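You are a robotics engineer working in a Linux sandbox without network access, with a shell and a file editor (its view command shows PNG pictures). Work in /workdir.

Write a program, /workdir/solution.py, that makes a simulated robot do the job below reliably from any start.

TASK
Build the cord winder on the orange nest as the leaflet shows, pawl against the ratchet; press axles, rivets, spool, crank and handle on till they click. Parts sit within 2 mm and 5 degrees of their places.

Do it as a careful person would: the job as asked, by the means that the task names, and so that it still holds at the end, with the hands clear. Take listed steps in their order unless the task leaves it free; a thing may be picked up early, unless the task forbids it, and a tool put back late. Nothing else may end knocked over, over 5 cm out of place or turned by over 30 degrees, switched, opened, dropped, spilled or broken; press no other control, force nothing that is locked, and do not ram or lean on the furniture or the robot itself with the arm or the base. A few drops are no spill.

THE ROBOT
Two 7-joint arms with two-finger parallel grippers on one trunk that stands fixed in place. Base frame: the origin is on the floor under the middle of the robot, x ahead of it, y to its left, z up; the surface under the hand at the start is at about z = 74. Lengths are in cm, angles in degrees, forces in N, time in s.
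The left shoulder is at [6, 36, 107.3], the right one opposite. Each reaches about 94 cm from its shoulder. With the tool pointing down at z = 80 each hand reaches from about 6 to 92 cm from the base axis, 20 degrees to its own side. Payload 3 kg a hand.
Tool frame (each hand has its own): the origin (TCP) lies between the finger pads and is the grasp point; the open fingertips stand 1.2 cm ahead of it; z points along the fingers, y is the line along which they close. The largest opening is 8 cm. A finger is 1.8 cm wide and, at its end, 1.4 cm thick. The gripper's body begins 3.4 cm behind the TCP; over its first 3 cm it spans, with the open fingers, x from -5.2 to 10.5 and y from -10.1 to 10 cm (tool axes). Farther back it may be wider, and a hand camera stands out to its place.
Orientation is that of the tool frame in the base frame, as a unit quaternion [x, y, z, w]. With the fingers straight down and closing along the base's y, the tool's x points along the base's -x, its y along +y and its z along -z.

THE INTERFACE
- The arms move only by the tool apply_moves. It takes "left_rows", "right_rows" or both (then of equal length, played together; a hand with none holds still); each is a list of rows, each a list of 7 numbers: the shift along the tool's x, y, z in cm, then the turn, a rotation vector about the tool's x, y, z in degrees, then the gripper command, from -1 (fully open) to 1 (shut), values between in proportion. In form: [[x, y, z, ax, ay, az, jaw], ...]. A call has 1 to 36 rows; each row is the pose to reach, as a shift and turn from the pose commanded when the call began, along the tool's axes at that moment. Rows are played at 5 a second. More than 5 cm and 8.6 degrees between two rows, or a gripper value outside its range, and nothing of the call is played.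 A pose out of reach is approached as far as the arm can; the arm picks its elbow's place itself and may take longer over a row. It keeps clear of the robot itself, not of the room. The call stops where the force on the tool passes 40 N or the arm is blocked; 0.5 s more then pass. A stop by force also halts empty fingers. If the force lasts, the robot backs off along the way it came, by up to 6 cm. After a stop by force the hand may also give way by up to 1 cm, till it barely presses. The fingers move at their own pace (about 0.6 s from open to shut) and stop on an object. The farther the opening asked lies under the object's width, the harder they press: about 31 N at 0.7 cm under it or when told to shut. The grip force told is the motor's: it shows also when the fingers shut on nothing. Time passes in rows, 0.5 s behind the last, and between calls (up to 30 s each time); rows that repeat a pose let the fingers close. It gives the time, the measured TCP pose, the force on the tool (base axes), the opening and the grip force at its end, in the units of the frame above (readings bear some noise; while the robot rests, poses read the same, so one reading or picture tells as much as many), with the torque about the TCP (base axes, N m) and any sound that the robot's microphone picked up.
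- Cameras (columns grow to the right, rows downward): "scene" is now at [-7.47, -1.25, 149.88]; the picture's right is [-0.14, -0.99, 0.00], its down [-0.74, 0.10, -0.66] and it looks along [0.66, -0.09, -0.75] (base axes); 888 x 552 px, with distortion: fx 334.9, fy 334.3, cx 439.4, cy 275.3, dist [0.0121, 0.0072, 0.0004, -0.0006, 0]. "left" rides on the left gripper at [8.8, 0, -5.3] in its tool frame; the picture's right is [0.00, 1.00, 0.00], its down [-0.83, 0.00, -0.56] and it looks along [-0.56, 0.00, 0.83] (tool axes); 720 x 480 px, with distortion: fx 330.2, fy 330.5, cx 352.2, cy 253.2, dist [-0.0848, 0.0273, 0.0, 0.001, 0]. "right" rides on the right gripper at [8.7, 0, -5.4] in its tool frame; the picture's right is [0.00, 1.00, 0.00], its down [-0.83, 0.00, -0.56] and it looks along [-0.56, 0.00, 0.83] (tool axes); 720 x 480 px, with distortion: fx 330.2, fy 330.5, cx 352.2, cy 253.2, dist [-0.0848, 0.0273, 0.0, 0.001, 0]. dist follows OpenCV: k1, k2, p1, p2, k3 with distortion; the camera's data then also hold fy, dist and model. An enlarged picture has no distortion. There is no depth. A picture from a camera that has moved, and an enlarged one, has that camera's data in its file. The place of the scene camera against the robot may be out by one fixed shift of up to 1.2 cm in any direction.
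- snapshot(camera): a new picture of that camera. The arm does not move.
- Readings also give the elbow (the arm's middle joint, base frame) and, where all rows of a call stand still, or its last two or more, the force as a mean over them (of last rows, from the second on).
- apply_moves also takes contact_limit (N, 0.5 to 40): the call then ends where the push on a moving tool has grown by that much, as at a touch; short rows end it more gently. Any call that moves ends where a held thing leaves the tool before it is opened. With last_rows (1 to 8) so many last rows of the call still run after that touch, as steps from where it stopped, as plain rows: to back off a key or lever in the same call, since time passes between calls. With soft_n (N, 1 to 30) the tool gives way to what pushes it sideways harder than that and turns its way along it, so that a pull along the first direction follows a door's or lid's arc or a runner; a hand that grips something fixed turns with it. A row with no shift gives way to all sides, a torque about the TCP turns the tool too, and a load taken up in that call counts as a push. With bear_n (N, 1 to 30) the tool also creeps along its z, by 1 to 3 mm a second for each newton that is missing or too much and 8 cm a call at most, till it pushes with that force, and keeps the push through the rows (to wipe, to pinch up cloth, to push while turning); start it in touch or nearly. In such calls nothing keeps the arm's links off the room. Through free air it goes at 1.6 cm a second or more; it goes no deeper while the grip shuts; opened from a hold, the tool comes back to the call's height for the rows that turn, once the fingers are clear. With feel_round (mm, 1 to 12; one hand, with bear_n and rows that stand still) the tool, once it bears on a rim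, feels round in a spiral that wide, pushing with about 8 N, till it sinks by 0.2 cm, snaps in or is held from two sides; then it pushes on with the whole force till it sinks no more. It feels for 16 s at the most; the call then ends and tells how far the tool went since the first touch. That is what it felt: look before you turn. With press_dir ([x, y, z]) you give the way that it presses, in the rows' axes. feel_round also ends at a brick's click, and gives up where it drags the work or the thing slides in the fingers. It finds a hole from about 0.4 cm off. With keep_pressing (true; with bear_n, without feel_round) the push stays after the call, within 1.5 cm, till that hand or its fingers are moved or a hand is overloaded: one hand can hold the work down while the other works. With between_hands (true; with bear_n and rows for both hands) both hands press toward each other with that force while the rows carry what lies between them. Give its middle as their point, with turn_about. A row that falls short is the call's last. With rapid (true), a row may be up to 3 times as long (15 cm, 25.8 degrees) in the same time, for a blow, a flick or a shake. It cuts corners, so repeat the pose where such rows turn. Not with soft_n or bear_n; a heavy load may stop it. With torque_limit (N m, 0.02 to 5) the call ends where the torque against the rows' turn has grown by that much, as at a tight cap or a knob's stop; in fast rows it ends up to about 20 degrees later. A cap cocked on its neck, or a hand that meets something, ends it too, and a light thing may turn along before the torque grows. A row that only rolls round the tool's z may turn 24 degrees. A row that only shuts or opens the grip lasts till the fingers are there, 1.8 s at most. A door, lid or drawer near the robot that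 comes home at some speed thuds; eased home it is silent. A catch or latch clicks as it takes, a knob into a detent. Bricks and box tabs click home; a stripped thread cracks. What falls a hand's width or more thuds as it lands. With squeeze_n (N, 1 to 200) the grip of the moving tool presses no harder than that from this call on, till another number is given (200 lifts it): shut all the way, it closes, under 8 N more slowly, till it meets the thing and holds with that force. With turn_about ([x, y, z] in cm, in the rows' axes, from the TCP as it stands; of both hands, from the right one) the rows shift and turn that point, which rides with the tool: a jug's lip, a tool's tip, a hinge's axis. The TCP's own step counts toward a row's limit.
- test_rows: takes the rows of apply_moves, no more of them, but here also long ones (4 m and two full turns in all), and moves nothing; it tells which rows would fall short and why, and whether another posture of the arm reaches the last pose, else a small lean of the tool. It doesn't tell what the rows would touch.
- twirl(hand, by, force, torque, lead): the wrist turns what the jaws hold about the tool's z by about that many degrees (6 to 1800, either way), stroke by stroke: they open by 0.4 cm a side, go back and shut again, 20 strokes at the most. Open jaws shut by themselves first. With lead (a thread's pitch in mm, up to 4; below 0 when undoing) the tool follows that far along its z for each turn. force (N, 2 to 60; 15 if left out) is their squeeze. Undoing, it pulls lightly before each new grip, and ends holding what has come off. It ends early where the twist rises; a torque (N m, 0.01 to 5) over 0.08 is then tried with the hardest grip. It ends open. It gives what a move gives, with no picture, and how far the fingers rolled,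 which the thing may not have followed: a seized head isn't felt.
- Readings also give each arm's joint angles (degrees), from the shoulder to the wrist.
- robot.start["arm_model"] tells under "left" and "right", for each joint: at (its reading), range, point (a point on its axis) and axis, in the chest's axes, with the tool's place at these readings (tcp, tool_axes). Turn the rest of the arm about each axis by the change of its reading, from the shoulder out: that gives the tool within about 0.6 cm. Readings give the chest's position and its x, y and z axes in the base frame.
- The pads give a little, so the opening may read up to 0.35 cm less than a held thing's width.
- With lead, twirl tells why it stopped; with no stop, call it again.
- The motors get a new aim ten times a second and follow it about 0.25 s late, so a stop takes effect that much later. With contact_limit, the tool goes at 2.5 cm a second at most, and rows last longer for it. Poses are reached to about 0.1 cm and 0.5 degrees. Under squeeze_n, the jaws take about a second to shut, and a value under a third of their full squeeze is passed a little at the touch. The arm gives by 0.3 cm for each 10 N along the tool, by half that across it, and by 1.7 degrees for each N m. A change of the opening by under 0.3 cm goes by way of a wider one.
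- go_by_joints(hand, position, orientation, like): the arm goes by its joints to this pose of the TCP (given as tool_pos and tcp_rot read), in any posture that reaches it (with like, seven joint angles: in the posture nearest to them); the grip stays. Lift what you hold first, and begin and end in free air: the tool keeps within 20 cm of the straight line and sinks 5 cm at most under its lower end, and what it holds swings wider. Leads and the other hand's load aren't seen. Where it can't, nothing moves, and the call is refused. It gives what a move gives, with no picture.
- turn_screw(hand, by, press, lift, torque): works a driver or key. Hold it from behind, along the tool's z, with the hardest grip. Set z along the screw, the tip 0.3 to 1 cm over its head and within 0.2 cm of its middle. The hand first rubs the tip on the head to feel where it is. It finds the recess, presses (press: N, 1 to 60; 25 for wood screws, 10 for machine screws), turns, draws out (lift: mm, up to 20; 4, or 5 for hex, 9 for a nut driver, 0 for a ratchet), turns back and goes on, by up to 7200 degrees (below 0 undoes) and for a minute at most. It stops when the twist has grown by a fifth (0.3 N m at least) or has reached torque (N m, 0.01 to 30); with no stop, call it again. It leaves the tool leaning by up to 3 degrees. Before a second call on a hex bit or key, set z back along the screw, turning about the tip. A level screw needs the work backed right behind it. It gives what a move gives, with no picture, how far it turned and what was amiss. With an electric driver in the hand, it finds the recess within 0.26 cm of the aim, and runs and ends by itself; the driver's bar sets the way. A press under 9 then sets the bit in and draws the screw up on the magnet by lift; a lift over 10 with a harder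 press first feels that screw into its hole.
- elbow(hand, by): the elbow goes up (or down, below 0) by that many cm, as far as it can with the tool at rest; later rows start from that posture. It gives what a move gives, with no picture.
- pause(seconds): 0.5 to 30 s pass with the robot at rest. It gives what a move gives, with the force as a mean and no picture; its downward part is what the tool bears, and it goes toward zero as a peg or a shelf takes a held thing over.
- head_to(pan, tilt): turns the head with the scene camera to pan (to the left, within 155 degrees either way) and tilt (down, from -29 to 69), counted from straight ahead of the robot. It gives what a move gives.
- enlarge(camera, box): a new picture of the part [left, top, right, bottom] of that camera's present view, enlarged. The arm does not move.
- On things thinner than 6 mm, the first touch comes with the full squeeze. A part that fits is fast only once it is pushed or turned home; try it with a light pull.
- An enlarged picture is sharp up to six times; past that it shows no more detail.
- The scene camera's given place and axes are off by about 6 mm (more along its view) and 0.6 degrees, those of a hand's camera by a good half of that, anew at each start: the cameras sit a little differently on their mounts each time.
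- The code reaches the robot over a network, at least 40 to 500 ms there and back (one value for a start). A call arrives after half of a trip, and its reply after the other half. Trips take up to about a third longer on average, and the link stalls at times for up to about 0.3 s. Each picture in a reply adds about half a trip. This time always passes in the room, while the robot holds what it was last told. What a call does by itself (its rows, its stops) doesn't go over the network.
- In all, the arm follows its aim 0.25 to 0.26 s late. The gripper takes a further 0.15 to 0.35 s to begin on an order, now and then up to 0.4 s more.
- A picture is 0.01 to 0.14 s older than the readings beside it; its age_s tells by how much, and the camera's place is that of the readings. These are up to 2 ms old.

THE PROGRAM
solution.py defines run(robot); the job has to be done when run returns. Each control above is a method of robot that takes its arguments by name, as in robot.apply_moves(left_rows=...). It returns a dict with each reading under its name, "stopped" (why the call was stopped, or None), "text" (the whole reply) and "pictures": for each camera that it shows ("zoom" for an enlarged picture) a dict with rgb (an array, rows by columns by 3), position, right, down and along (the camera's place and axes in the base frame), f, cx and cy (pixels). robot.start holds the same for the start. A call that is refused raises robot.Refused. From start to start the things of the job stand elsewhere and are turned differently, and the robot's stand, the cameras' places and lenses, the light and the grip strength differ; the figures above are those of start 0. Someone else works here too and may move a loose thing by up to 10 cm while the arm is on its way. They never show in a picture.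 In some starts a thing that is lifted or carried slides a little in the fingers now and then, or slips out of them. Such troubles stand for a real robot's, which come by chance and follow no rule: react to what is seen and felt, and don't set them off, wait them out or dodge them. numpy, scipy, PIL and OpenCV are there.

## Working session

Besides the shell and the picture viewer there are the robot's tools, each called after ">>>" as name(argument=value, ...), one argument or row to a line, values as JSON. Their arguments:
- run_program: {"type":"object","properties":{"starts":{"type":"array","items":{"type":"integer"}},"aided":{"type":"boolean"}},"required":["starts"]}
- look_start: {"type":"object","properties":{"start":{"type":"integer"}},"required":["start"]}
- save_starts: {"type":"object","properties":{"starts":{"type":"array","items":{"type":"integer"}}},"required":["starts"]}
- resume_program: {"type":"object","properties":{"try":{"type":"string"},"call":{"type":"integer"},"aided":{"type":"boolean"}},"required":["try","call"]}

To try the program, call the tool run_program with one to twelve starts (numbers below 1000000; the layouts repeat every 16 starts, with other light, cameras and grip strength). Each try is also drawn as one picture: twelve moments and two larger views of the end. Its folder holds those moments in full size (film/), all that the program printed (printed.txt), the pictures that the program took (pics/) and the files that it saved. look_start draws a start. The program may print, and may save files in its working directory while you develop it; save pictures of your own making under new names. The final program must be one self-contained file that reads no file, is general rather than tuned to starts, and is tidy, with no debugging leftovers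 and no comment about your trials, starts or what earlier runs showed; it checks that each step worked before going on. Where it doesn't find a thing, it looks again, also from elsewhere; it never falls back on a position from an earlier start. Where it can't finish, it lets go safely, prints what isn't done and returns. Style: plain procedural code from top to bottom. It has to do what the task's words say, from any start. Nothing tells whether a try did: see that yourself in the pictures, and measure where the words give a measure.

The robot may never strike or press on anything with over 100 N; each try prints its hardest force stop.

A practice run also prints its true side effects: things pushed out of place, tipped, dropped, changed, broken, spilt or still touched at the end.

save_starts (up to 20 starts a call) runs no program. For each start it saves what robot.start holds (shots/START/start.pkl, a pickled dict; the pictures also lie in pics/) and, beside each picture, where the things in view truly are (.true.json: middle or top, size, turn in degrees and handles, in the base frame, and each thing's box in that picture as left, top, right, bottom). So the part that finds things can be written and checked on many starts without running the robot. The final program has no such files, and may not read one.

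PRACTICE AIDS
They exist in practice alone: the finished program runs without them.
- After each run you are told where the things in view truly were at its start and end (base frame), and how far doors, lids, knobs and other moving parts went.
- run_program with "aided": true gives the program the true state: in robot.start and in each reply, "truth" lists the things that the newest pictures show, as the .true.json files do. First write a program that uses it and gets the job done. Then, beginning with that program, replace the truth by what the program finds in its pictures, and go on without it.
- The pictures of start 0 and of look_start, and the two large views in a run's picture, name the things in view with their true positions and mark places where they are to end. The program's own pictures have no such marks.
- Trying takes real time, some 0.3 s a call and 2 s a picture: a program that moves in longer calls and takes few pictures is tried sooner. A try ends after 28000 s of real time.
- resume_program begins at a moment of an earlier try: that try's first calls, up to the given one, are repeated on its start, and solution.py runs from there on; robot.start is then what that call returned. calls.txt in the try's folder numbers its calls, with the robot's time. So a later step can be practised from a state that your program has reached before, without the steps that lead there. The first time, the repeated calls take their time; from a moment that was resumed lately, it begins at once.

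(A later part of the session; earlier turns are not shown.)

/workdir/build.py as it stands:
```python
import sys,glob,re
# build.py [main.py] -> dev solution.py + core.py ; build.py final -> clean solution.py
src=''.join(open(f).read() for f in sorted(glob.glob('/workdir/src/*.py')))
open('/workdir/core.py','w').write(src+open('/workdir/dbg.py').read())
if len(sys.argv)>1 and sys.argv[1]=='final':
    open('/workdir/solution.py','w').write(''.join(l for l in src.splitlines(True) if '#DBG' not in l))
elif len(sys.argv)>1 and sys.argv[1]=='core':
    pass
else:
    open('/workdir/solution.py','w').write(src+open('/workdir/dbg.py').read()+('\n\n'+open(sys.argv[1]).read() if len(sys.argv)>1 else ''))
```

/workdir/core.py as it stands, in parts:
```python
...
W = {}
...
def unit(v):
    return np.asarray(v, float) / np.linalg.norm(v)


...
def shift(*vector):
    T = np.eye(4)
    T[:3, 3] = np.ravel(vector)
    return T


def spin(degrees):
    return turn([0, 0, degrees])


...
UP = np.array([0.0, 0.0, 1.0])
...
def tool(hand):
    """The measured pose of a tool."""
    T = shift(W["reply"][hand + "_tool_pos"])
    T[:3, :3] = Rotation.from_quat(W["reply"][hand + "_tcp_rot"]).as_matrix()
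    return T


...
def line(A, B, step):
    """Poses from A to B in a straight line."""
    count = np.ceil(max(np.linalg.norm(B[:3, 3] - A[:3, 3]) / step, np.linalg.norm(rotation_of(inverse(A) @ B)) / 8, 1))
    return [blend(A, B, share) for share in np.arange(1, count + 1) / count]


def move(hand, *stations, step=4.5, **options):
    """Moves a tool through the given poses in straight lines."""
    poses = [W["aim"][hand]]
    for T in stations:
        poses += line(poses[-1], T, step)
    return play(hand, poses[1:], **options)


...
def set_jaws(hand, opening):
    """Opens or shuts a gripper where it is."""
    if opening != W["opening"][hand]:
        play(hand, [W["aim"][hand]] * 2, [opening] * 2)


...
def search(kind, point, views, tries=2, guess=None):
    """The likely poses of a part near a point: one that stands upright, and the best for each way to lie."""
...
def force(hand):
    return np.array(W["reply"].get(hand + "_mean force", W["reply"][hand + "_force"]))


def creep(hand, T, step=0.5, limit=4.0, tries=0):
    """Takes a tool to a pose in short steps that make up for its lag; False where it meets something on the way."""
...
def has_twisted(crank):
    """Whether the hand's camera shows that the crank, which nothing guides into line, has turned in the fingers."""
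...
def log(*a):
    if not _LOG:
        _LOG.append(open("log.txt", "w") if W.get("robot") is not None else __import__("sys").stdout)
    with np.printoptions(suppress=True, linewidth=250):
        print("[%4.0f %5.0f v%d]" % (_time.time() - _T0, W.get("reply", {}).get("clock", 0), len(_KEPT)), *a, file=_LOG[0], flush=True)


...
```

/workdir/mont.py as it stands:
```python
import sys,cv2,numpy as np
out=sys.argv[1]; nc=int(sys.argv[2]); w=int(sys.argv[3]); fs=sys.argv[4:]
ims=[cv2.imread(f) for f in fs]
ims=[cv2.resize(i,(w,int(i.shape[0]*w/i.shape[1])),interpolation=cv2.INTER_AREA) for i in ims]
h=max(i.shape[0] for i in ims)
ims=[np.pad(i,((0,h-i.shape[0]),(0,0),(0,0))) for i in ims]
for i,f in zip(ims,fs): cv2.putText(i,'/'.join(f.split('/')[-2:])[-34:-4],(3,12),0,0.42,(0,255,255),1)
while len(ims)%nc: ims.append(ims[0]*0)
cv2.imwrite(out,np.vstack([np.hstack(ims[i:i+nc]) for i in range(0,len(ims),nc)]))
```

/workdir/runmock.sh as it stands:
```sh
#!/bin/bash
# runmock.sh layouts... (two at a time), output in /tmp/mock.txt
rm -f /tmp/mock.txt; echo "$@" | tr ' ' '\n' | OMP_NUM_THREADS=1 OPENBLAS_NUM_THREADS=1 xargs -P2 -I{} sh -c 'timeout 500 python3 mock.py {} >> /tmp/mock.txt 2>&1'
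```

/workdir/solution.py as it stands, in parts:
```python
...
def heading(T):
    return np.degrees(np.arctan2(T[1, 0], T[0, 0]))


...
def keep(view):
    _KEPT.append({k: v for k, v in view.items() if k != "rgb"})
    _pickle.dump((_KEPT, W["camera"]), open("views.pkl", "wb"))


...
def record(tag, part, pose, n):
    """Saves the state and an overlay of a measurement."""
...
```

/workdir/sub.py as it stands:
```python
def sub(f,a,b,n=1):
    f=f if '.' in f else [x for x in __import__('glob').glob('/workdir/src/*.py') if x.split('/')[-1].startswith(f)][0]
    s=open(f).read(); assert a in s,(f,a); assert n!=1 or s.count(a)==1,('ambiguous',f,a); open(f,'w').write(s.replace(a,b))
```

```bash
cd /workdir && for s in 112 123; do echo "== $s"; n=$(grep -n -i "force" runs/032_start$s/log.txt | head -1 | cut -d: -f1); sed -n "$((n-14)),$((n+6))p" runs/032_start$s/log.txt | cut -c1-230; done
```

```text
== 112
[ 324   188 v38] travel right [43.34, -1.14, 82.47] miss [-0.06  0.04  0.  ] [ 41  19   1 135  -1  25 -46] w 1.28  
[ 324   190 v38] travel right [43.37, -1.22, 80.5] miss [-0.03 -0.04  0.03] [ 44  22  -1 134   1  22 -48] w 1.28  
[ 328   191 v38] travel left [43.4, 11.26, 90.83] miss [0.   0.01 0.01] [  27   -1    3  150   54   27 -106] w 8.0  
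[ 332   195 v40] swung [0.  0.  0.4 0.4 1.4 0.  3. ] [16.87 16.87 16.88 16.88 16.86 16.86 16.88] [0.91 0.91 0.94 0.94 0.93 0.94 0.87]
[ 332   195 v40] IN HAND blue score 0.72 moved(tool) [ 0.024 -0.015 -0.012] [-0.   0.   0.6] TRUTH d [-0.03 -0.04 -0.04] tilt 0.2/0 yaw -75.6/-39.0
[ 332   195 v40] SET DOWN blue 0.03 [44.6 -1.2 76.5]
[ 337   195 v40] travel left [44.02, 38.0, 103.96] miss [0.02 0.   0.  ] [ -3 -27   0 151   0  56  -3] w 8.0  
[ 340   199 v40] travel right [44.62, -1.15, 78.9] miss [0.03 0.02 0.05] [ 42  25   0 132   1  21 -49] w 1.28  
[ 341   200 v40] play right 1 {'contact_limit': 4.0} [44.62, -1.17, 78.13] miss [ 0.01 -0.01 -0.04] F [-1.1, 0.6, 0.3] w 1.28  
[ 342   201 v40] play right 1 {'contact_limit': 4.0} [44.63, -1.16, 77.56] miss [ 0.03 -0.01  0.11] F [-0.7, 0.0, -0.1] w 1.28  
[ 343   202 v40] play right 1 {'contact_limit': 4.0} [44.6, -1.17, 76.72] miss [ 0.03 -0.01  0.05] F [-0.1, -0.2, -0.6] w 1.28  
[ 343   203 v40] play right 1 {'contact_limit': 2} [44.6, -1.18, 76.73] miss [ 0.   -0.01  0.09] F [-0.1, 0.0, -1.0] w 1.28  
[ 344   204 v40] play right 1 {'contact_limit': 2} [44.6, -1.13, 76.59] miss [0.01 0.03 0.06] F [0.2, 0.5, -0.4] w 1.28  
[ 345   204 v40] play right 1 {'contact_limit': 2} [44.6, -1.14, 76.47] miss [0.01 0.04 0.03] F [0.0, 0.9, -0.7] w 1.28  
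[ 346   205 v40] play right 1 {'contact_limit': 2} [44.61, -1.13, 76.46] miss [0.03 0.06 0.08] F [0.8, -0.4, 1.0] w 1.28 stopped in row 1 (right hand): the force on the tool changed by as much as was asked; the commanded pose now 
[ 347   206 v40] play right 2 {} [44.61, -1.13, 76.46] miss [0. 0. 0.] F [-0.4, -0.1, -0.6] w 2.41  
[ 348   208 v40] play right 7 {} [44.58, -1.14, 79.92] miss [-0.03 -0.   -0.04] F [0.0, 0.5, 0.2] w 2.41  
[ 349   210 v40] play right 1 {} [44.55, -1.17, 82.06] miss [-0.06 -0.03  0.1 ] F [-0.7, 0.4, 0.1] w 2.41  
[ 351   211 v40] travel right [44.26, -19.64, 93.05] miss [-0.02 -0.04  0.04] [ 22  -8   0 152   0  36 -22] w 2.41  
[ 352   212 v40] travel right [44.02, -38.01, 103.94] miss [ 0.02 -0.01 -0.02] [ -2 -27   0 151   0  56  -2] w 2.41  
[ 354   214 v40] travel left [49.24, 20.43, 93.08] miss [-0.04 -0.01 -0.04] [ 20  -2   0 145 -13  36  49] w 8.0  
== 123
[ 332   197 v40] swung [ 0.   0.   1.1  1.1  3.5  6.9 21.4] [103.43 103.43 103.11 103.11  98.23  95.37  67.99] [0.98 0.98 0.98 0.98 0.73 0.67 0.5 ]
[ 332   197 v40] IN HAND case score 0.95 moved(tool) [ 0.033 -0.006  0.066] [-0.  -0.  -0.1] TRUTH d [-0.05 -0.01 -0.06] tilt 14.8/15 yaw -135.6/-136.0
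[ 332   197 v40] seating case 0.27
[ 332   197 v40] SET DOWN case 0.17 [45.6 -4.6 76.8]
[ 336   197 v40] travel right [43.97, -38.04, 104.01] miss [-0.03 -0.04  0.  ] [ -3 -27   0 151   0  56  -3] w 8.0  
[ 340   202 v40] travel left [45.62, -4.56, 81.24] miss [0.05 0.   0.  ] [ 45  26   0 132   1   6  -1] w 0.94  
[ 341   204 v40] travel left [45.5, -4.58, 79.23] miss [-0.07 -0.02 -0.01] [ 46  29   0 131   1   3  -1] w 0.94  
[ 342   205 v40] play left 1 {'contact_limit': 4.0} [45.58, -4.59, 78.42] miss [ 0.06 -0.02 -0.1 ] F [-0.7, 0.0, -1.7] w 0.94  
[ 343   205 v40] play left 1 {'contact_limit': 4.0} [45.59, -4.59, 77.89] miss [ 0.06 -0.03  0.05] F [0.1, -0.4, -0.9] w 0.94  
[ 344   206 v40] play left 1 {'contact_limit': 4.0} [45.57, -4.38, 77.16] miss [0.04 0.16 0.07] F [0.3, -0.3, 0.1] w 0.94  
[ 344   207 v40] play left 1 {'contact_limit': 2} [45.62, -4.33, 77.13] miss [0.05 0.09 0.04] F [-0.8, -0.2, -0.9] w 0.94  
[ 345   208 v40] play left 1 {'contact_limit': 2} [45.62, -4.43, 77.01] miss [0.07 0.06 0.01] F [-0.3, -1.1, 0.1] w 0.94  
[ 346   209 v40] play left 1 {'contact_limit': 2} [45.62, -4.42, 77.02] miss [0.09 0.11 0.09] F [0.3, -0.1, -0.2] w 0.94  
[ 347   210 v40] play left 1 {'contact_limit': 2} [45.56, -4.55, 76.86] miss [0.05 0.04 0.04] F [0.1, 0.5, -0.9] w 0.94  
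[ 348   210 v40] play left 1 {'contact_limit': 2} [45.48, -4.51, 76.8] miss [-0.04  0.11  0.05] F [0.4, -0.9, 0.6] w 0.94 stopped in row 1 (left hand): the force on the tool changed by as much as was asked; the commanded pose now 
[ 348   211 v40] play left 2 {} [45.48, -4.51, 76.8] miss [0. 0. 0.] F [1.3, 0.0, -1.0] w 2.04  
[ 350   213 v40] play left 7 {} [44.94, -3.95, 80.2] miss [ 0.09 -0.09  0.02] F [0.6, -0.4, 0.7] w 2.04  
[ 351   215 v40] travel left [44.41, 17.04, 92.09] miss [-0.02  0.02  0.01] [ 28  -7  -2 155  -1  24   4] w 2.04  
[ 353   217 v40] travel left [43.99, 38.01, 104.04] miss [-0.01  0.01  0.03] [ -2 -27   0 151   0  56  -2] w 2.04  
[ 355   218 v40] travel right [38.69, -6.52, 85.95] miss [-0.01  0.07  0.  ] [ 44   5  -2 149 -33  24 103] w 8.0  
[ 360   223 v41] travel right [42.46, -20.4, 85.97] miss [0.05 0.04 0.02] [ 23   0   4 160  43  10 -73] w 8.0  
```

```bash
cd /workdir && for s in 112 123; do echo "== $s"; n=$(grep -n "stopped" runs/032_start$s/log.txt | grep -v "changed by as much" | cut -d: -f1); echo $n; for k in $n; do sed -n "${k}p" runs/032_start$s/log.txt | cut -c1-260; done; done
```

```text
== 112
978 1144 1727
[1522  1292 v158] play right 1 {'contact_limit': 4.0} [46.11, -8.09, 75.26] miss [-0.01  0.05  0.01] F [0.9, 0.2, -0.2] w 2.59 stopped in row 1 (right hand): the force on the tool passed its limit at 40 N (the readings are from after the stop); the commanded p
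[1742  1495 v180] play right 6 {} [73.97, -11.97, 79.62] miss [-0.05  0.02  0.07] F [-0.1, -0.1, 1.7] w 0.01 stopped in row 6 (right hand): the held thing left the tool; the commanded pose is now the measured one {'stops so far': '1, the hardest at 40 N'}
[2862  2338 v277] travel left [45.75, -1.8, 78.23] miss [0.03 0.02 0.27] [ 42  31   0 119   3  37  10] w 0.0 stopped (left hand): the held thing left the tool; the commanded pose is now the measured one {'stops so far': '1, the hardest at 40 N'}
== 123
782 987 1124
[1230  1050 v121] play right 8 {} [54.54, -4.2, 79.88] miss [-0.01 -0.01 -5.01] F [0.7, -0.6, 0.3] w 0.0 stopped in row 1 (right hand): the held thing left the tool; the commanded pose is now the measured one 
[1496  1295 v146] play left 8 {} [56.39, 18.24, 79.33] miss [-0.01  0.   -5.01] F [0.4, 0.2, 0.1] w 0.0 stopped in row 1 (left hand): the held thing left the tool; the commanded pose is now the measured one 
[1698  1509 v178] play left 1 {'contact_limit': 4.0} [88.2, 15.27, 75.52] miss [-0.11 -0.05  0.09] F [-0.6, -1.1, 1.4] w 2.61 stopped in row 1 (left hand): the force on the tool passed its limit at 40 N (the readings are from after the stop); the commanded pos
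```

```bash
cd /workdir && sed -n 960,984p runs/032_start112/log.txt | cut -c1-175; echo; sed -n 1106,1130p runs/032_start123/log.txt | cut -c1-175
```

```text
[1502  1266 v154] PAWL at 0.7
[1504  1266 v154] travel right [45.43, -8.32, 83.77] miss [ 0.01 -0.   -0.02] [  31   14    3  141   -2   24 -158] w 8.01  
[1507  1269 v155] travel right [43.03, -13.6, 82.86] miss [ 0.02 -0.03  0.01] [ 28  10   9 153  47   4 -70] w 8.01  
[1511  1273 v156] travel right [40.7, -4.95, 82.85] miss [-0.    0.02  0.  ] [ 49  13  -7 144 -33  20 103] w 8.01  
[1512  1279 v157] merits spacer [(0, 0.87), (2, 0.82), (1, 0.82), (86, 0.74), (1, 0.82)]
[1512  1279 v157] merits spacer [(0, 0.86), (6, 0.79), (6, 0.79), (88, 0.68), (6, 0.79)]
[1512  1279 v157] LOCATE spacer 0.72 [46.13 -8.09 73.96] 0 TRUTH d [ 0.03  0.01 -0.04] tilt 0.0/0 yaw -90.0/-40.0
[1513  1279 v157] PICK spacer right cost 2.12 w 1.2 lean 0 tip [-0.    0.    0.15]
[1516  1279 v157] travel right [46.16, -8.08, 78.82] miss [0.03 0.01 0.01] [ 34  22   0 138  -1  18 -24] w 8.01  
[1517  1284 v157] play right 2 {} [46.15, -8.08, 78.82] miss [0.02 0.01 0.01] F [0.0, 1.0, -0.3] w 2.59  
[1518  1286 v158] still there spacer 0.72 0.99
[1518  1286 v158] play right 1 {'contact_limit': 4.0} [46.13, -8.08, 78.46] miss [-0.02  0.    0.08] F [0.6, 0.4, 0.1] w 2.59  
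[1519  1287 v158] play right 1 {'contact_limit': 4.0} [46.13, -8.08, 78.02] miss [-0.02  0.    0.11] F [0.5, 0.1, 1.0] w 2.59  
[1520  1288 v158] play right 1 {'contact_limit': 4.0} [46.07, -8.06, 77.45] miss [-0.09  0.02  0.01] F [-0.3, -0.3, -0.6] w 2.59  
[1520  1288 v158] play right 1 {'contact_limit': 4.0} [46.06, -8.04, 77.13] miss [-0.12  0.05  0.11] F [0.2, 0.4, 0.7] w 2.59  
[1521  1289 v158] play right 1 {'contact_limit': 4.0} [46.22, -8.01, 76.61] miss [0.01 0.1  0.06] F [-0.3, -0.2, 0.2] w 2.59  
[1521  1290 v158] play right 1 {'contact_limit': 4.0} [46.21, -8.14, 76.2] miss [0.03 0.   0.08] F [-0.2, -0.4, 0.3] w 2.59  
[1521  1291 v158] play right 1 {'contact_limit': 4.0} [46.2, -8.05, 75.72] miss [0.06 0.07 0.05] F [-0.2, -0.8, 0.0] w 2.59  
[1522  1292 v158] play right 1 {'contact_limit': 4.0} [46.11, -8.09, 75.26] miss [-0.01  0.05  0.01] F [0.9, 0.2, -0.2] w 2.59 stopped in row 1 (right hand): the force on the 
[1523  1293 v158] play right 8 {} [46.06, -8.17, 78.75] miss [-0.04 -0.09 -0.01] F [0.7, -0.5, 0.1] w 2.59  {'stops so far': '1, the hardest at 40 N'}
[1526  1295 v158] travel right [40.73, -4.95, 82.83] miss [ 0.06 -0.01 -0.02] [ 48  13  -6 144 -34  20 104] w 2.59  {'stops so far': '1, the hardest at 40 N'}
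[1526  1299 v158] play right 2 {} [40.73, -4.95, 82.83] miss [ 0.06 -0.01 -0.02] F [-0.5, 0.5, 0.3] w 7.99  {'stops so far': '1, the hardest at 40 N'}
[1530  1302 v159] travel right [42.99, -13.53, 82.83] miss [ 0.01  0.01 -0.02] [ 25  11  11 153  46   4 -69] w 7.99  {'stops so far': '1, the hardest at 40 N'}
[1533  1308 v160] travel right [45.41, -8.31, 83.83] miss [ 0.02 -0.02  0.04] [  31   14    3  140   -1   24 -158] w 7.99  {'stops so far': '1, the hardest at 40 N'}
[1535  1312 v161] merits spacer [(0, 0.87), (1, 0.83), (1, 0.83), (85, 0.75), (1, 0.83)]

[1677  1483 v174] travel left [63.46, 25.03, 93.49] miss [-0.02 -0.04  0.01] [  9  14   1 122  -8  39  33] w 1.9  
[1678  1485 v174] travel left [82.96, 12.12, 82.9] miss [ 0.03 -0.01  0.  ] [22 61 -5 60 -8 48 54] w 1.9  
[1679  1488 v174] play left 2 {} [82.94, 12.13, 82.87] miss [ 0.01 -0.   -0.03] F [-1.1, -0.1, -0.3] w 8.0  
[1683  1490 v175] travel left [85.24, 20.7, 82.86] miss [ 0.   -0.04 -0.04] [  6  62   4  59   8  50 -56] w 8.0  
[1688  1495 v176] travel left [85.24, 16.16, 83.66] miss [0.02 0.03 0.03] [  12   61    2   59   -2   46 -179] w 8.0  
[1689  1500 v177] merits spacer [(0, 0.93), (1, 0.88), (28, 0.78), (96, 0.79), (1, 0.88)]
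[1690  1500 v177] merits spacer [(0, 0.94), (2, 0.89), (12, 0.81), (96, 0.71), (2, 0.89)]
[1690  1500 v177] LOCATE spacer 0.84 [88.38 15.29 74.01] 0 TRUTH d [-0.02 -0.01  0.01] tilt 0.0/0 yaw -90.0/-68.0
[1690  1500 v177] PICK spacer left cost 3.03 w 1.2 lean 30 tip [0.   0.52 0.39]
[1692  1500 v177] travel left [86.61, 15.26, 78.51] miss [ 0.06 -0.03  0.04] [  17   65   -4   68  -12   18 -152] w 8.0  
[1693  1502 v177] play left 2 {} [86.59, 15.31, 78.48] miss [0.04 0.02 0.01] F [0.3, 0.1, 0.5] w 2.62  
[1694  1504 v178] still there spacer 0.61 0.98
[1694  1504 v178] play left 1 {'contact_limit': 4.0} [86.83, 15.36, 77.98] miss [-0.    0.05 -0.07] F [0.4, 0.5, -0.2] w 2.62  
[1695  1505 v178] play left 1 {'contact_limit': 4.0} [87.07, 15.19, 77.55] miss [-0.01 -0.09 -0.09] F [-0.2, -0.1, -0.4] w 2.62  
[1696  1506 v178] play left 1 {'contact_limit': 4.0} [87.35, 15.25, 77.24] miss [ 0.02 -0.08  0.01] F [0.2, 0.8, 0.5] w 2.62  
[1696  1506 v178] play left 1 {'contact_limit': 4.0} [87.53, 15.3, 76.77] miss [-0.03 -0.05  0.  ] F [-0.4, -1.4, -0.2] w 2.62  
[1697  1507 v178] play left 1 {'contact_limit': 4.0} [87.82, 15.35, 76.36] miss [-0.    0.01  0.04] F [-0.3, -0.3, 0.1] w 2.62  
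[1697  1508 v178] play left 1 {'contact_limit': 4.0} [88.06, 15.3, 75.88] miss [-0.01 -0.02  0.01] F [-0.3, 0.2, 0.8] w 2.62  
[1698  1509 v178] play left 1 {'contact_limit': 4.0} [88.2, 15.27, 75.52] miss [-0.11 -0.05  0.09] F [-0.6, -1.1, 1.4] w 2.61 stopped in row 1 (left hand): the force on the to
[1699  1510 v178] play left 7 {} [86.44, 15.25, 78.53] miss [-0.01 -0.02 -0.02] F [0.3, -0.2, 0.8] w 2.64  {'stops so far': '1, the hardest at 40 N'}
[1701  1512 v178] travel left [85.21, 16.07, 83.62] miss [-0.   -0.07 -0.01] [  12   61    2   59   -2   46 -180] w 2.64  {'stops so far': '1, the hardest at 40 N'}
[1702  1513 v178] play left 2 {} [85.23, 16.15, 83.64] miss [0.02 0.01 0.01] F [0.2, 0.2, 0.2] w 8.0  {'stops so far': '1, the hardest at 40 N'}
[1705  1516 v179] travel left [85.22, 20.69, 82.93] miss [-0.01 -0.06  0.03] [  7  62   2  59  11  50 -57] w 8.0  {'stops so far': '1, the hardest at 40 N'}
[1710  1521 v180] travel left [82.97, 12.06, 82.91] miss [ 0.05 -0.08  0.01] [21 61 -4 60 -8 49 54] w 8.0  {'stops so far': '1, the hardest at 40 N'}
[1712  1526 v181] merits spacer [(0, 0.93), (2, 0.89), (25, 0.81), (95, 0.81), (2, 0.89)]
```

```bash
cd /workdir && cat > e.py <<'EOF'
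from sub import sub
sub('60','''def creep(hand, T, step=0.5, limit=4.0, tries=0):
    """Takes a tool to a pose in short steps that make up for its lag; False where it meets something on the way."""
    free, lag = force(hand), np.zeros(3)
    for station in line(tool(hand), T, step) + [None] * tries:''','''def creep(hand, T, step=0.5, limit=4.0, tries=0, slow_end=False):
    """Takes a tool to a pose in short steps that make up for its lag; False where it meets something on the way."""
    free, lag = force(hand), np.zeros(3)
    ending = [T @ shift(0, 0, -short) for short in ((0.3, 0.18, 0.08, 0) if slow_end else (0,))]
    for station in line(tool(hand), ending[0], step) + ending[1:] + [None] * tries:''')
sub('60','''    if creep(hand, T, tries=3):
        set_jaws(hand, 0)''','''    if creep(hand, T, tries=3, slow_end=True):
        set_jaws(hand, 0)''')
sub('60','''    if creep(hand, T, tries=2):
        move(hand, shift(away''','''    if creep(hand, T, tries=2, slow_end=True):
        move(hand, shift(away''')
sub('60','unit(0.05 * inward - UP)','unit(0.1 * inward - UP)')
sub('70','''    if part["kind"] == "crank" and seat is not None and part["misses"] == 0 and "inject" in W: part["grip"] = spin(W["inject"]) @ part["grip"]; log("INJECTED", W["inject"])  #DBG
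''','')
sub('70','''    if kind == "crank" and part["misses"] > 1: has_twisted(part)  #DBG
''','')
EOF
python3 e.py && python3 build.py core && timeout 300 bash runmock.sh 0 11; tail -n 6 /tmp/mock.txt | cut -c1-250
python3 - <<'EOF'
import re,glob,numpy as np
R=[]
for f in glob.glob('/workdir/runs/032_start*/log.txt'):
    k=None
    for l in open(f):
        m=re.search(r'seating (\w+)',l)
        if m: k=m.group(1)
        m=re.search(r"play (\w+) 8 \{'bear_n': (\d+).*?\} (\[.*?\]) miss.* F (\[.*?\])",l)
        if m:
            p=np.array(eval(m.group(3)));F=np.array(eval(m.group(4)))
            d=np.array([6,36 if m.group(1)=='left' else -36])-p[:2]; d/=np.linalg.norm(d)
            R.append((k,int(m.group(2)),F[:2]@d,F[0]*d[1]-F[1]*d[0],F[2]))
for k in set(r[:2] for r in R):
    a=np.array([r[2:] for r in R if r[:2]==k]); print(k,len(a),a.mean(0).round(1),a.std(0).round(1))
EOF
```

```text
11 46s 959 case:l1.7/15 down0.2 case:r1.1 | axle:r4.3/4 HANDOVER axle 1.35 | axle:l3.9/6 HANDOVER axle 1.28 | axle:r0.5 | axle:l1.0/15 | blue:r0.6 | yellow:r1.0 | pawl:l1.5/15 down0.3 pawl:r2.1/15 | green:r1.2 | spacer:l2.3 | spacer:l4.4/30 | cover:r
0 47s 981 blue:r0.4 down0.0 spacer:r1.7 down0.2 case:l3.9/15 | axle:l0.5 | axle:r0.4 | axle:l0.5 | axle:l0.5 | blue:l0.9/15 | yellow:r1.2/21 | pawl:l2.1 | green:r1.2 | spacer:r2.1 | spacer:l2.1 | cover:r1.0 | rivet:r4.3/16 HANDOVER rivet 2.28 | rivet
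('cover', 30) 1 [ 9.4  0.4 27.2] [0. 0. 0.]
('rivet', 16) 24 [ 3.6 -0.1 15.9] [1.6 1.1 1.4]
('cover', 23) 1 [ 5.5  0.6 20.3] [0. 0. 0.]
('axle', 16) 24 [ 4.1  0.  16.1] [1.6 1.  1.2]
('cover', 16) 1 [ 4.1  1.2 14.9] [0. 0. 0.]
```

```bash
cd /workdir && python3 mont.py pics/a.png 3 520 $(for s in 112 114 118 123 124 125; do ls runs/032_start$s/pics/*zoom.png | sort -t/ -k4 -n | tail -2 | head -1; done)
```

```text
(no output)
```

View /workdir/pics/a.png

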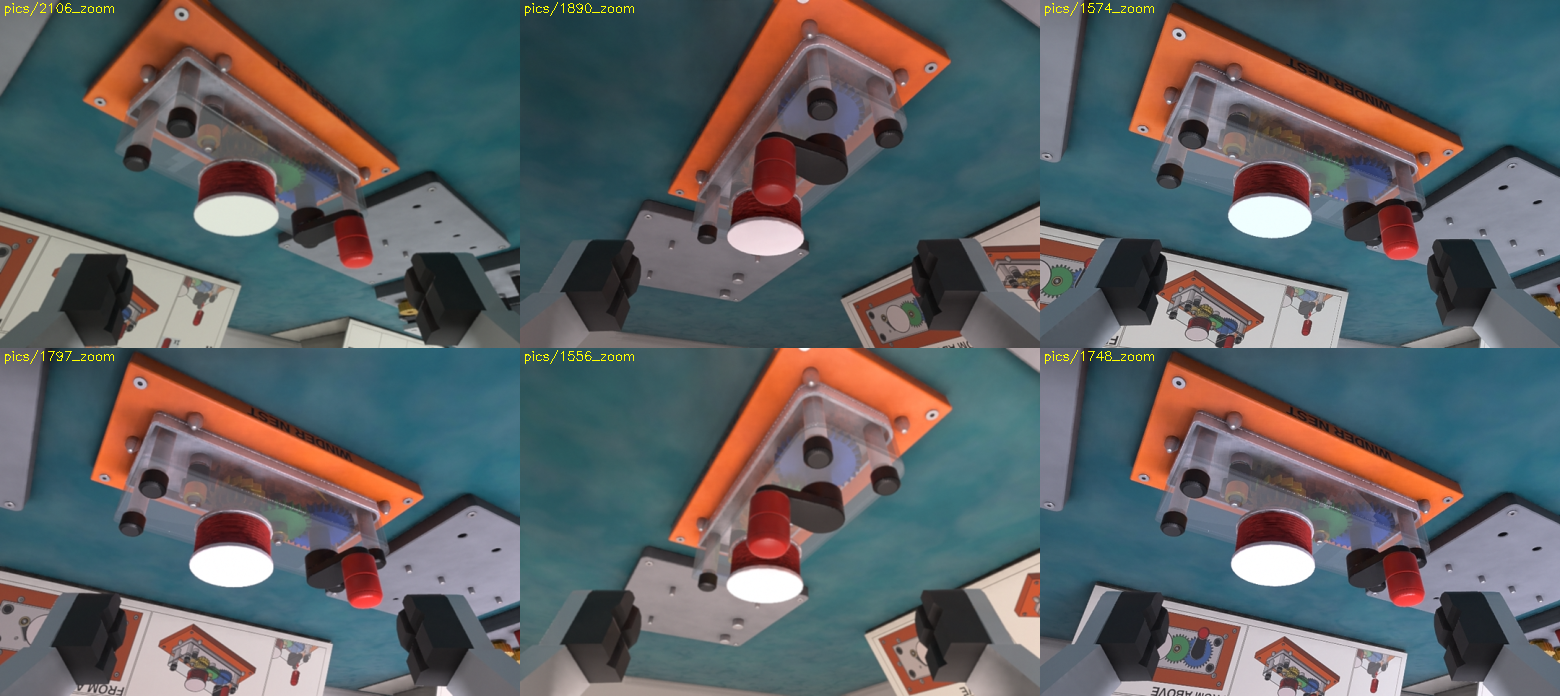

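```bash
cd /workdir && cat > e.py <<'EOF'
from sub import sub
sub('70','''    angle = heading(offset) * (part["kind"] not in ("case", "cover"))
''','''    print(f"Fitted the {part['kind']}, {10 * np.linalg.norm(offset[:3, 3]):.1f} mm from its place.")
    angle = heading(offset) * (part["kind"] not in ("case", "cover"))
''')
sub('70','''            troubles.append(trouble)
''','''            print(f"While fitting the {kind}: {trouble}.")
            troubles.append(trouble)
''')
EOF
python3 e.py && python3 build.py core && timeout 200 bash runmock.sh 5 >/dev/null; tail -n 2 /tmp/mock.txt | cut -c1-200; python3 build.py final && grep -c "DBG\|log(\|record(\|keep(view\|open(" solution.py; awk 'length>120' solution.py | wc -l; python3 - <<'EOF'
import ast,builtins
src=open('/workdir/solution.py').read(); t=ast.parse(src)
defined={n.id for n in ast.walk(t) if isinstance(n,ast.Name) and isinstance(n.ctx,ast.Store)}|{n.name for n in ast.walk(t) if isinstance(n,(ast.FunctionDef,ast.ClassDef))}|{a.arg for n in ast.walk(t) if isinstance(n,ast.arguments) for a in n.args+n.kwonlyargs+[x for x in (n.vararg,n.kwarg) if x]}|{(a.asname or a.name) for n in ast.walk(t) if isinstance(n,(ast.Import,ast.ImportFrom)) for a in n.names}|{n.name for n in ast.walk(t) if isinstance(n,ast.ExceptHandler)}
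used={n.id for n in ast.walk(t) if isinstance(n,ast.Name) and isinstance(n.ctx,ast.Load)}
print('undefined',used-defined-set(dir(builtins)))
top={n.name for n in t.body if isinstance(n,ast.FunctionDef)}|{x.id for n in t.body if isinstance(n,ast.Assign) for y in n.targets for x in ast.walk(y) if isinstance(x,ast.Name)}
print('unused',top-used)
EOF
cp -r src src_bak14; cp solution.py final_v1.py
```

```text
5 45s 992 spacer:l1.6 down0.2 crank:l2.4/15 down0.2 case:l1.2 down0.0 case:r1.1 | axle:r4.5/1 HANDOVER axle 1.73 | axle:l0.5 | axle:l0.5 | axle:l0.6 | blue:l1.0 | yellow:r0.9 | pawl:l2.1/15 | green:l1
1
0
undefined set()
unused {'run'}
```

>>> run_program(
  starts=[128,129,130,131,132,133],
)

```text
start 128: the program ran to its end; ended at 2512 s after 1656 calls; force stops 0; side effects: none; picture: runs/033_start128/film.png
truly, at the start (base frame, cm): white gear case middle [75.5, 9.5, 75.7], turned -104.0 degrees; clear gear cover middle [75.2, -14.7, 75.3], turned 114.0 degrees; blue drive gear middle [61.5, -4.7, 77.0], turned -58.0 degrees; green idler gear middle [63.2, -24.6, 75.8], turned 115.0 degrees; yellow ratchet gear middle [56.6, -37.0, 76.4], turned -129.0 degrees; long black pawl middle [65.1, 23.7, 75.9], turned -92.0 degrees; brass spacer middle [49.9, 11.7, 74.4], turned -148.0 degrees; brass spacer middle [57.9, 4.8, 75.6], turned -85.0 degrees; steel axle middle [52.2, 7.2, 75.7], turned -171.0 degrees; steel axle middle [77.0, 22.5, 75.7], turned 107.0 degrees; steel axle middle [73.2, 27.4, 75.7], turned -6.0 degrees; steel axle middle [50.8, -5.3, 75.7], turned -164.0 degrees; black push rivet middle [68.2, 28.8, 74.9], turned 39.0 degrees; black push rivet middle [45.3, 19.4, 74.9], turned -146.0 degrees; black push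 rivet middle [57.1, -14.5, 74.9], turned 73.0 degrees; black push rivet middle [45.6, 27.7, 74.9], turned 61.0 degrees
truly, at the end (base frame, cm): white gear case middle [59.0, -3.5, 76.9], turned -90.0 degrees; clear gear cover middle [59.0, -3.5, 77.6], turned -90.0 degrees; blue drive gear middle [59.0, 0.9, 78.2], turned -45.0 degrees; green idler gear middle [59.0, -2.3, 77.0], turned -173.0 degrees; yellow ratchet gear middle [59.0, -5.3, 78.2], turned -93.0 degrees; long black pawl middle [59.0, -7.6, 77.0], turned -88.0 degrees; brass spacer middle [58.1, -8.1, 78.1], turned 162.0 degrees; brass spacer middle [59.0, -2.2, 78.1], turned -24.0 degrees; steel axle middle [59.0, 0.9, 77.3], turned 160.0 degrees; steel axle middle [59.0, -5.3, 77.3], turned 75.0 degrees; steel axle middle [58.2, -8.1, 77.3], turned -49.0 degrees; steel axle middle [59.0, -2.3, 77.3], turned -147.0 degrees; black push rivet middle [57.1, -10.5, 78.8], turned 86.0 degrees; black push rivet middle [60.9, -10.5, 78.9], turned -162.0 degrees; black push rivet middle [60.9, 3.5, 78.8], turned 104.0 degrees; black push rivet middle [57.1, 3.5, 78.9], turned 77.0 degrees
Fitted the case, 0.5 mm from its place.
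Fitted the axle, 1.5 mm from its place.
Fitted the axle, 1.1 mm from its place.
Fitted the axle, 0.6 mm from its place.
Fitted the axle, 0.3 mm from its place.
Fitted the blue, 0.8 mm from its place.
Fitted the yellow, 1.1 mm from its place.
Fitted the pawl, 0.9 mm from its place.
Fitted the green, 0.5 mm from its place.
Fitted the spacer, 0.4 mm from its place.
Fitted the spacer, 1.1 mm from its place.
Fitted the cover, 0.5 mm from its place.
Fitted the rivet, 0.8 mm from its place.
Fitted the rivet, 0.7 mm from its place.
Fitted the rivet, 0.3 mm from its place.
Fitted the rivet, 0.4 mm from its place.
Fitted the crank, 0.7 mm from its place.
Fitted the spool, 0.5 mm from its place.
Fitted the handle, 0.5 mm from its place.
The cord winder is built.

start 129: the program ran to its end; ended at 2907 s after 1682 calls; force stops 0; side effects: none; picture: runs/033_start129/film.png
truly, at the start (base frame, cm): white gear case middle [75.0, 9.9, 75.7], turned -86.0 degrees; clear gear cover middle [77.7, -8.1, 75.3], turned 90.0 degrees; blue drive gear middle [47.7, 5.0, 75.8], turned -37.0 degrees; green idler gear middle [60.8, -2.0, 75.8], turned 148.0 degrees; yellow ratchet gear middle [63.7, -20.6, 77.0], turned -158.0 degrees; long black pawl middle [61.0, 24.0, 75.9], turned -151.0 degrees; brass spacer middle [67.4, 18.6, 75.6], turned -145.0 degrees; brass spacer middle [57.0, 5.0, 75.6], turned 134.0 degrees; steel axle middle [67.3, 10.5, 75.7], turned 162.0 degrees; steel axle middle [77.5, 24.9, 75.7], turned 161.0 degrees; steel axle middle [66.4, -10.2, 75.7], turned -86.0 degrees; steel axle middle [71.2, 36.6, 75.7], turned 49.0 degrees; black push rivet middle [79.4, 30.4, 74.9], turned -12.0 degrees; black push rivet middle [62.4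, -9.5, 74.9], turned 75.0 degrees; black push rivet middle [66.7, 7.2, 74.9], turned 75.0 degrees; black push rivet middle [45.4, 14.2, 74.9], turned -169.0 degrees
truly, at the end (base frame, cm): white gear case middle [59.1, 1.5, 76.9], turned -91.0 degrees; clear gear cover middle [59.0, 1.6, 77.6], turned -91.0 degrees; blue drive gear middle [59.1, 6.0, 78.2], turned -43.0 degrees; green idler gear middle [59.1, 2.7, 77.1], turned 146.0 degrees; yellow ratchet gear middle [59.0, -0.3, 78.2], turned -92.0 degrees; long black pawl middle [59.0, -2.7, 77.1], turned -93.0 degrees; brass spacer middle [58.1, -3.1, 78.1], turned -179.0 degrees; brass spacer middle [59.1, 2.7, 78.1], turned 134.0 degrees; steel axle middle [59.1, 5.9, 77.3], turned 146.0 degrees; steel axle middle [59.0, -0.3, 77.3], turned 128.0 degrees; steel axle middle [59.1, 2.7, 77.3], turned -100.0 degrees; steel axle middle [58.2, -3.1, 77.3], turned 5.0 degrees; black push rivet middle [57.0, -5.5, 78.9], turned -12.0 degrees; black push rivet middle [60.8, -5.5, 78.9], turned 61.0 degrees; black push rivet middle [61.1, 8.5, 78.9], turned -167.0 degrees; black push rivet middle [57.3, 8.5, 78.9], turned -142.0 degrees
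Fitted the case, 0.8 mm from its place.
Fitted the axle, 1.1 mm from its place.
Fitted the axle, 0.7 mm from its place.
Fitted the axle, 0.8 mm from its place.
Fitted the axle, 0.8 mm from its place.
Fitted the blue, 0.2 mm from its place.
Fitted the yellow, 0.5 mm from its place.
Fitted the pawl, 1.2 mm from its place.
Fitted the green, 0.7 mm from its place.
Fitted the spacer, 1.0 mm from its place.
Fitted the spacer, 0.6 mm from its place.
Fitted the cover, 0.7 mm from its place.
Fitted the rivet, 1.1 mm from its place.
Fitted the rivet, 0.9 mm from its place.
Fitted the rivet, 0.4 mm from its place.
Fitted the rivet, 0.3 mm from its place.
Fitted the crank, 0.8 mm from its place.
Fitted the spool, 0.4 mm from its place.
Fitted the handle, 0.9 mm from its place.
The cord winder is built.

start 130: the program ran to its end; ended at 2087 s after 1521 calls; force stops 0; side effects: none; picture: runs/033_start130/film.png
truly, at the start (base frame, cm): white gear case middle [81.6, 10.4, 75.7], turned -80.0 degrees; clear gear cover middle [82.8, -11.1, 75.3], turned -92.0 degrees; blue drive gear middle [77.5, -28.4, 75.8], turned 3.0 degrees; green idler gear middle [47.6, -1.5, 74.6], turned 2.0 degrees; yellow ratchet gear middle [69.7, -24.9, 77.0], turned -119.0 degrees; long black pawl middle [70.0, 26.6, 75.9], turned 27.0 degrees; brass spacer middle [49.6, 5.1, 74.4], turned 135.0 degrees; brass spacer middle [52.9, -7.6, 74.4], turned 3.0 degrees; steel axle middle [50.0, 26.2, 75.7], turned 10.0 degrees; steel axle middle [57.4, 1.4, 75.7], turned -7.0 degrees; steel axle middle [56.1, 10.4, 75.7], turned 115.0 degrees; steel axle middle [79.9, 25.7, 75.7], turned -81.0 degrees; black push rivet middle [60.4, -10.8, 74.9], turned 153.0 degrees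; black push rivet middle [56.4, 4.7, 74.9], turned 4.0 degrees; black push rivet middle [87.4, 32.8, 74.9], turned -176.0 degrees; black push rivet middle [46.4, 3.6, 74.9], turned 83.0 degrees
truly, at the end (base frame, cm): white gear case middle [64.0, 1.5, 76.9], turned -90.0 degrees; clear gear cover middle [64.0, 1.5, 77.6], turned -90.0 degrees; blue drive gear middle [64.0, 5.9, 78.2], turned 81.0 degrees; green idler gear middle [64.0, 2.7, 77.0], turned -7.0 degrees; yellow ratchet gear middle [64.0, -0.3, 78.2], turned -90.0 degrees; long black pawl middle [64.0, -2.7, 77.0], turned -90.0 degrees; brass spacer middle [64.0, 2.7, 78.1], turned 180.0 degrees; brass spacer middle [63.2, -3.2, 78.1], turned 4.0 degrees; steel axle middle [64.0, -0.3, 77.3], turned 13.0 degrees; steel axle middle [64.0, 5.9, 77.3], turned -19.0 degrees; steel axle middle [64.0, 2.7, 77.3], turned 101.0 degrees; steel axle middle [63.2, -3.1, 77.3], turned -108.0 degrees; black push rivet middle [65.9, -5.5, 78.9], turned 141.0 degrees; black push rivet middle [65.9, 8.5, 78.9], turned -72.0 degrees; black push rivet middle [62.1, -5.5, 79.0], turned -174.0 degrees; black push rivet middle [62.1, 8.5, 78.9], turned 123.0 degrees
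Fitted the case, 0.4 mm from its place.
Fitted the axle, 0.6 mm from its place.
Fitted the axle, 0.7 mm from its place.
Fitted the axle, 0.3 mm from its place.
Fitted the axle, 0.5 mm from its place.
Fitted the blue, 1.0 mm from its place.
Fitted the yellow, 0.8 mm from its place.
Fitted the pawl, 1.0 mm from its place.
Fitted the green, 0.5 mm from its place.
Fitted the spacer, 0.2 mm from its place.
Fitted the spacer, 0.6 mm from its place.
Fitted the cover, 1.2 mm from its place.
Fitted the rivet, 0.8 mm from its place.
Fitted the rivet, 0.4 mm from its place.
Fitted the rivet, 0.3 mm from its place.
Fitted the rivet, 1.5 mm from its place.
Fitted the crank, 0.6 mm from its place.
Fitted the spool, 1.1 mm from its place.
Fitted the handle, 0.7 mm from its place.
The cord winder is built.

start 131: the program ran to its end; ended at 2562 s after 1521 calls; force stops 0; side effects: none; picture: runs/033_start131/film.png
truly, at the start (base frame, cm): white gear case middle [75.1, 7.1, 75.7], turned -91.0 degrees; clear gear cover middle [73.1, -17.8, 75.3], turned -81.0 degrees; blue drive gear middle [49.2, -2.8, 75.8], turned -63.0 degrees; green idler gear middle [60.8, -1.8, 75.8], turned 25.0 degrees; yellow ratchet gear middle [58.1, -15.5, 76.5], turned -3.0 degrees; long black pawl middle [65.2, 20.0, 75.9], turned 102.0 degrees; brass spacer middle [57.0, -8.6, 75.6], turned -15.0 degrees; brass spacer middle [47.0, -17.0, 74.4], turned -168.0 degrees; steel axle middle [77.4, 17.4, 75.7], turned -16.0 degrees; steel axle middle [48.6, 32.9, 75.7], turned 93.0 degrees; steel axle middle [38.7, 18.3, 75.7], turned -6.0 degrees; steel axle middle [63.7, 8.2, 75.7], turned -113.0 degrees; black push rivet middle [77.7, 30.8, 74.9], turned 31.0 degrees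; black push rivet middle [71.7, 22.5, 74.9], turned -136.0 degrees; black push rivet middle [49.9, 13.2, 74.9], turned 115.0 degrees; black push rivet middle [68.5, -2.2, 74.9], turned -80.0 degrees
truly, at the end (base frame, cm): white gear case middle [59.0, -3.5, 76.9], turned -90.0 degrees; clear gear cover middle [59.0, -3.5, 77.6], turned -90.0 degrees; blue drive gear middle [58.9, 0.9, 78.2], turned -56.0 degrees; green idler gear middle [59.0, -2.3, 77.0], turned 35.0 degrees; yellow ratchet gear middle [59.0, -5.3, 78.2], turned 65.0 degrees; long black pawl middle [59.0, -7.7, 77.0], turned -90.0 degrees; brass spacer middle [59.0, -2.3, 78.1], turned 30.0 degrees; brass spacer middle [58.2, -8.1, 78.1], turned -166.0 degrees; steel axle middle [59.0, -2.3, 77.3], turned -45.0 degrees; steel axle middle [58.2, -8.1, 77.3], turned 48.0 degrees; steel axle middle [59.0, 0.9, 77.3], turned -112.0 degrees; black push rivet middle [57.1, -10.5, 78.8], turned 30.0 degrees; black push rivet middle [57.1, 3.5, 78.9], turned 179.0 degrees; black push rivet middle [60.9, -10.5, 78.9], turned 39.0 degrees; black push rivet middle [60.8, 3.5, 78.9], turned -40.0 degrees; spool of red cord middle [59.0, -5.3, 80.2], turned 27.0 degrees
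Fitted the case, 0.4 mm from its place.
Fitted the axle, 1.1 mm from its place.
Fitted the axle, 0.9 mm from its place.
Fitted the axle, 0.7 mm from its place.
Fitted the axle, 1.1 mm from its place.
Fitted the blue, 0.7 mm from its place.
Fitted the yellow, 0.8 mm from its place.
Fitted the pawl, 1.4 mm from its place.
Fitted the green, 0.6 mm from its place.
Fitted the spacer, 0.4 mm from its place.
Fitted the spacer, 1.5 mm from its place.
Fitted the cover, 0.5 mm from its place.
Fitted the rivet, 2.1 mm from its place.
Fitted the rivet, 0.2 mm from its place.
Fitted the rivet, 0.9 mm from its place.
Fitted the rivet, 0.9 mm from its place.
Fitted the crank, 0.2 mm from its place.
Fitted the spool, 0.7 mm from its place.
Fitted the handle, 0.2 mm from its place.
The cord winder is built.

start 132: the program ran to its end; ended at 2701 s after 1719 calls; force stops 0; side effects: none; picture: runs/033_start132/film.png
truly, at the start (base frame, cm): white gear case middle [86.9, 5.6, 75.7], turned 78.0 degrees; clear gear cover middle [85.9, -17.6, 75.3], turned -88.0 degrees; blue drive gear middle [60.3, -35.6, 76.4], turned -70.0 degrees; green idler gear middle [57.8, -9.2, 74.6], turned 165.0 degrees; yellow ratchet gear middle [62.8, -18.2, 76.5], turned 16.0 degrees; long black pawl middle [71.5, 25.4, 74.7], turned 167.0 degrees; brass spacer middle [69.9, 14.5, 75.6], turned -23.0 degrees; brass spacer middle [74.0, 14.8, 75.6], turned -134.0 degrees; steel axle middle [84.4, 27.8, 75.7], turned -120.0 degrees; steel axle middle [67.0, 25.3, 74.4], turned -179.0 degrees; steel axle middle [83.0, -5.9, 75.7], turned -142.0 degrees; steel axle middle [86.4, 22.0, 75.7], turned -74.0 degrees; black push rivet middle [82.9, 22.1, 74.9], turned 13.0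 degrees; black push rivet middle [58.9, 9.7, 74.9], turned -129.0 degrees; black push rivet middle [50.3, 8.6, 74.9], turned -72.0 degrees; black push rivet middle [51.0, -10.2, 74.9], turned -171.0 degrees
truly, at the end (base frame, cm): white gear case middle [69.0, -8.5, 76.9], turned -90.0 degrees; clear gear cover middle [69.0, -8.5, 77.6], turned -90.0 degrees; blue drive gear middle [69.0, -4.1, 78.2], turned -33.0 degrees; green idler gear middle [69.0, -7.3, 77.0], turned -145.0 degrees; yellow ratchet gear middle [69.0, -10.3, 78.2], turned 87.0 degrees; long black pawl middle [69.1, -12.7, 77.0], turned -89.0 degrees; brass spacer middle [69.0, -7.3, 78.1], turned -46.0 degrees; brass spacer middle [68.2, -13.1, 78.1], turned 119.0 degrees; steel axle middle [68.2, -13.1, 77.3], turned 135.0 degrees; steel axle middle [69.0, -7.3, 77.3], turned -28.0 degrees; steel axle middle [69.0, -4.1, 77.3], turned -75.0 degrees; steel axle middle [69.0, -10.3, 77.3], turned -97.0 degrees; black push rivet middle [67.1, -15.5, 78.8], turned -179.0 degrees; black push rivet middle [70.9, -1.5, 78.8], turned -142.0 degrees; black push rivet middle [67.1, -1.5, 78.9], turned -42.0 degrees; black push rivet middle [70.9, -15.5, 78.8], turned -171.0 degrees
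Fitted the case, 1.3 mm from its place.
Fitted the axle, 1.2 mm from its place.
Fitted the axle, 1.5 mm from its place.
Fitted the axle, 0.8 mm from its place.
Fitted the axle, 0.9 mm from its place.
Fitted the blue, 1.2 mm from its place.
Fitted the yellow, 0.8 mm from its place.
Fitted the pawl, 1.1 mm from its place.
Fitted the green, 0.5 mm from its place.
Fitted the spacer, 0.4 mm from its place.
Fitted the spacer, 0.8 mm from its place.
Fitted the cover, 0.7 mm from its place.
Fitted the rivet, 0.3 mm from its place.
Fitted the rivet, 0.8 mm from its place.
Fitted the rivet, 0.4 mm from its place.
Fitted the rivet, 1.2 mm from its place.
Fitted the crank, 0.9 mm from its place.
Fitted the spool, 0.4 mm from its place.
Fitted the handle, 0.8 mm from its place.
The cord winder is built.

start 133: the program ran to its end; ended at 2802 s after 1716 calls; force stops 0; side effects: none; picture: runs/033_start133/film.png
truly, at the start (base frame, cm): white gear case middle [80.9, 21.7, 75.7], turned -87.0 degrees; clear gear cover middle [78.6, -26.5, 75.3], turned 87.0 degrees; blue drive gear middle [56.9, -9.8, 75.8], turned 113.0 degrees; green idler gear middle [52.3, -2.8, 74.6], turned 96.0 degrees; yellow ratchet gear middle [55.5, -17.6, 75.8], turned 34.0 degrees; long black pawl middle [51.6, 31.0, 74.7], turned -48.0 degrees; brass spacer middle [55.0, 13.2, 74.4], turned -119.0 degrees; brass spacer middle [64.3, 2.0, 75.6], turned -86.0 degrees; steel axle middle [51.8, 10.3, 75.7], turned -158.0 degrees; steel axle middle [72.0, 14.3, 75.7], turned 139.0 degrees; steel axle middle [71.3, 0.1, 74.4], turned 90.0 degrees; steel axle middle [80.2, 35.6, 75.7], turned -7.0 degrees; black push rivet middle [69.8, 11.3, 74.9], turned 166.0 degrees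; black push rivet middle [78.8, 2.2, 74.9], turned 14.0 degrees; black push rivet middle [42.9, 16.1, 74.9], turned -163.0 degrees; black push rivet middle [64.0, 35.9, 74.9], turned 145.0 degrees
truly, at the end (base frame, cm): white gear case middle [64.0, 1.5, 76.9], turned -90.0 degrees; clear gear cover middle [64.0, 1.6, 77.6], turned -90.0 degrees; blue drive gear middle [64.0, 6.0, 78.3], turned 130.0 degrees; green idler gear middle [64.0, 2.8, 77.0], turned 76.0 degrees; yellow ratchet gear middle [64.0, -0.2, 78.2], turned 88.0 degrees; long black pawl middle [64.0, -2.7, 77.0], turned -90.0 degrees; brass spacer middle [64.0, 2.8, 78.1], turned -92.0 degrees; brass spacer middle [63.1, -3.1, 78.1], turned -109.0 degrees; steel axle middle [64.0, -0.3, 77.3], turned -170.0 degrees; steel axle middle [64.0, 2.8, 77.3], turned 140.0 degrees; steel axle middle [64.0, 6.0, 77.3], turned 165.0 degrees; steel axle middle [63.2, -3.0, 77.3], turned -49.0 degrees; black push rivet middle [66.0, 8.5, 78.9], turned 76.0 degrees; black push rivet middle [65.9, -5.5, 78.9], turned -1.0 degrees; black push rivet middle [62.2, 8.6, 78.9], turned -133.0 degrees; black push rivet middle [62.1, -5.4, 78.8], turned 88.0 degrees
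Fitted the case, 0.6 mm from its place.
Fitted the axle, 1.4 mm from its place.
Fitted the axle, 1.3 mm from its place.
Fitted the axle, 0.8 mm from its place.
Fitted the axle, 1.0 mm from its place.
Fitted the blue, 0.4 mm from its place.
Fitted the yellow, 0.8 mm from its place.
Fitted the pawl, 1.6 mm from its place.
Fitted the green, 0.8 mm from its place.
Fitted the spacer, 0.8 mm from its place.
Fitted the spacer, 0.8 mm from its place.
Fitted the cover, 0.5 mm from its place.
Fitted the rivet, 0.5 mm from its place.
Fitted the rivet, 0.7 mm from its place.
Fitted the rivet, 0.7 mm from its place.
While fitting the rivet: the rivet slipped out of the fingers.
Fitted the rivet, 1.1 mm from its place.
Fitted the crank, 0.3 mm from its place.
Fitted the spool, 0.9 mm from its place.
Fitted the handle, 1.2 mm from its place.
The cord winder is built.
```

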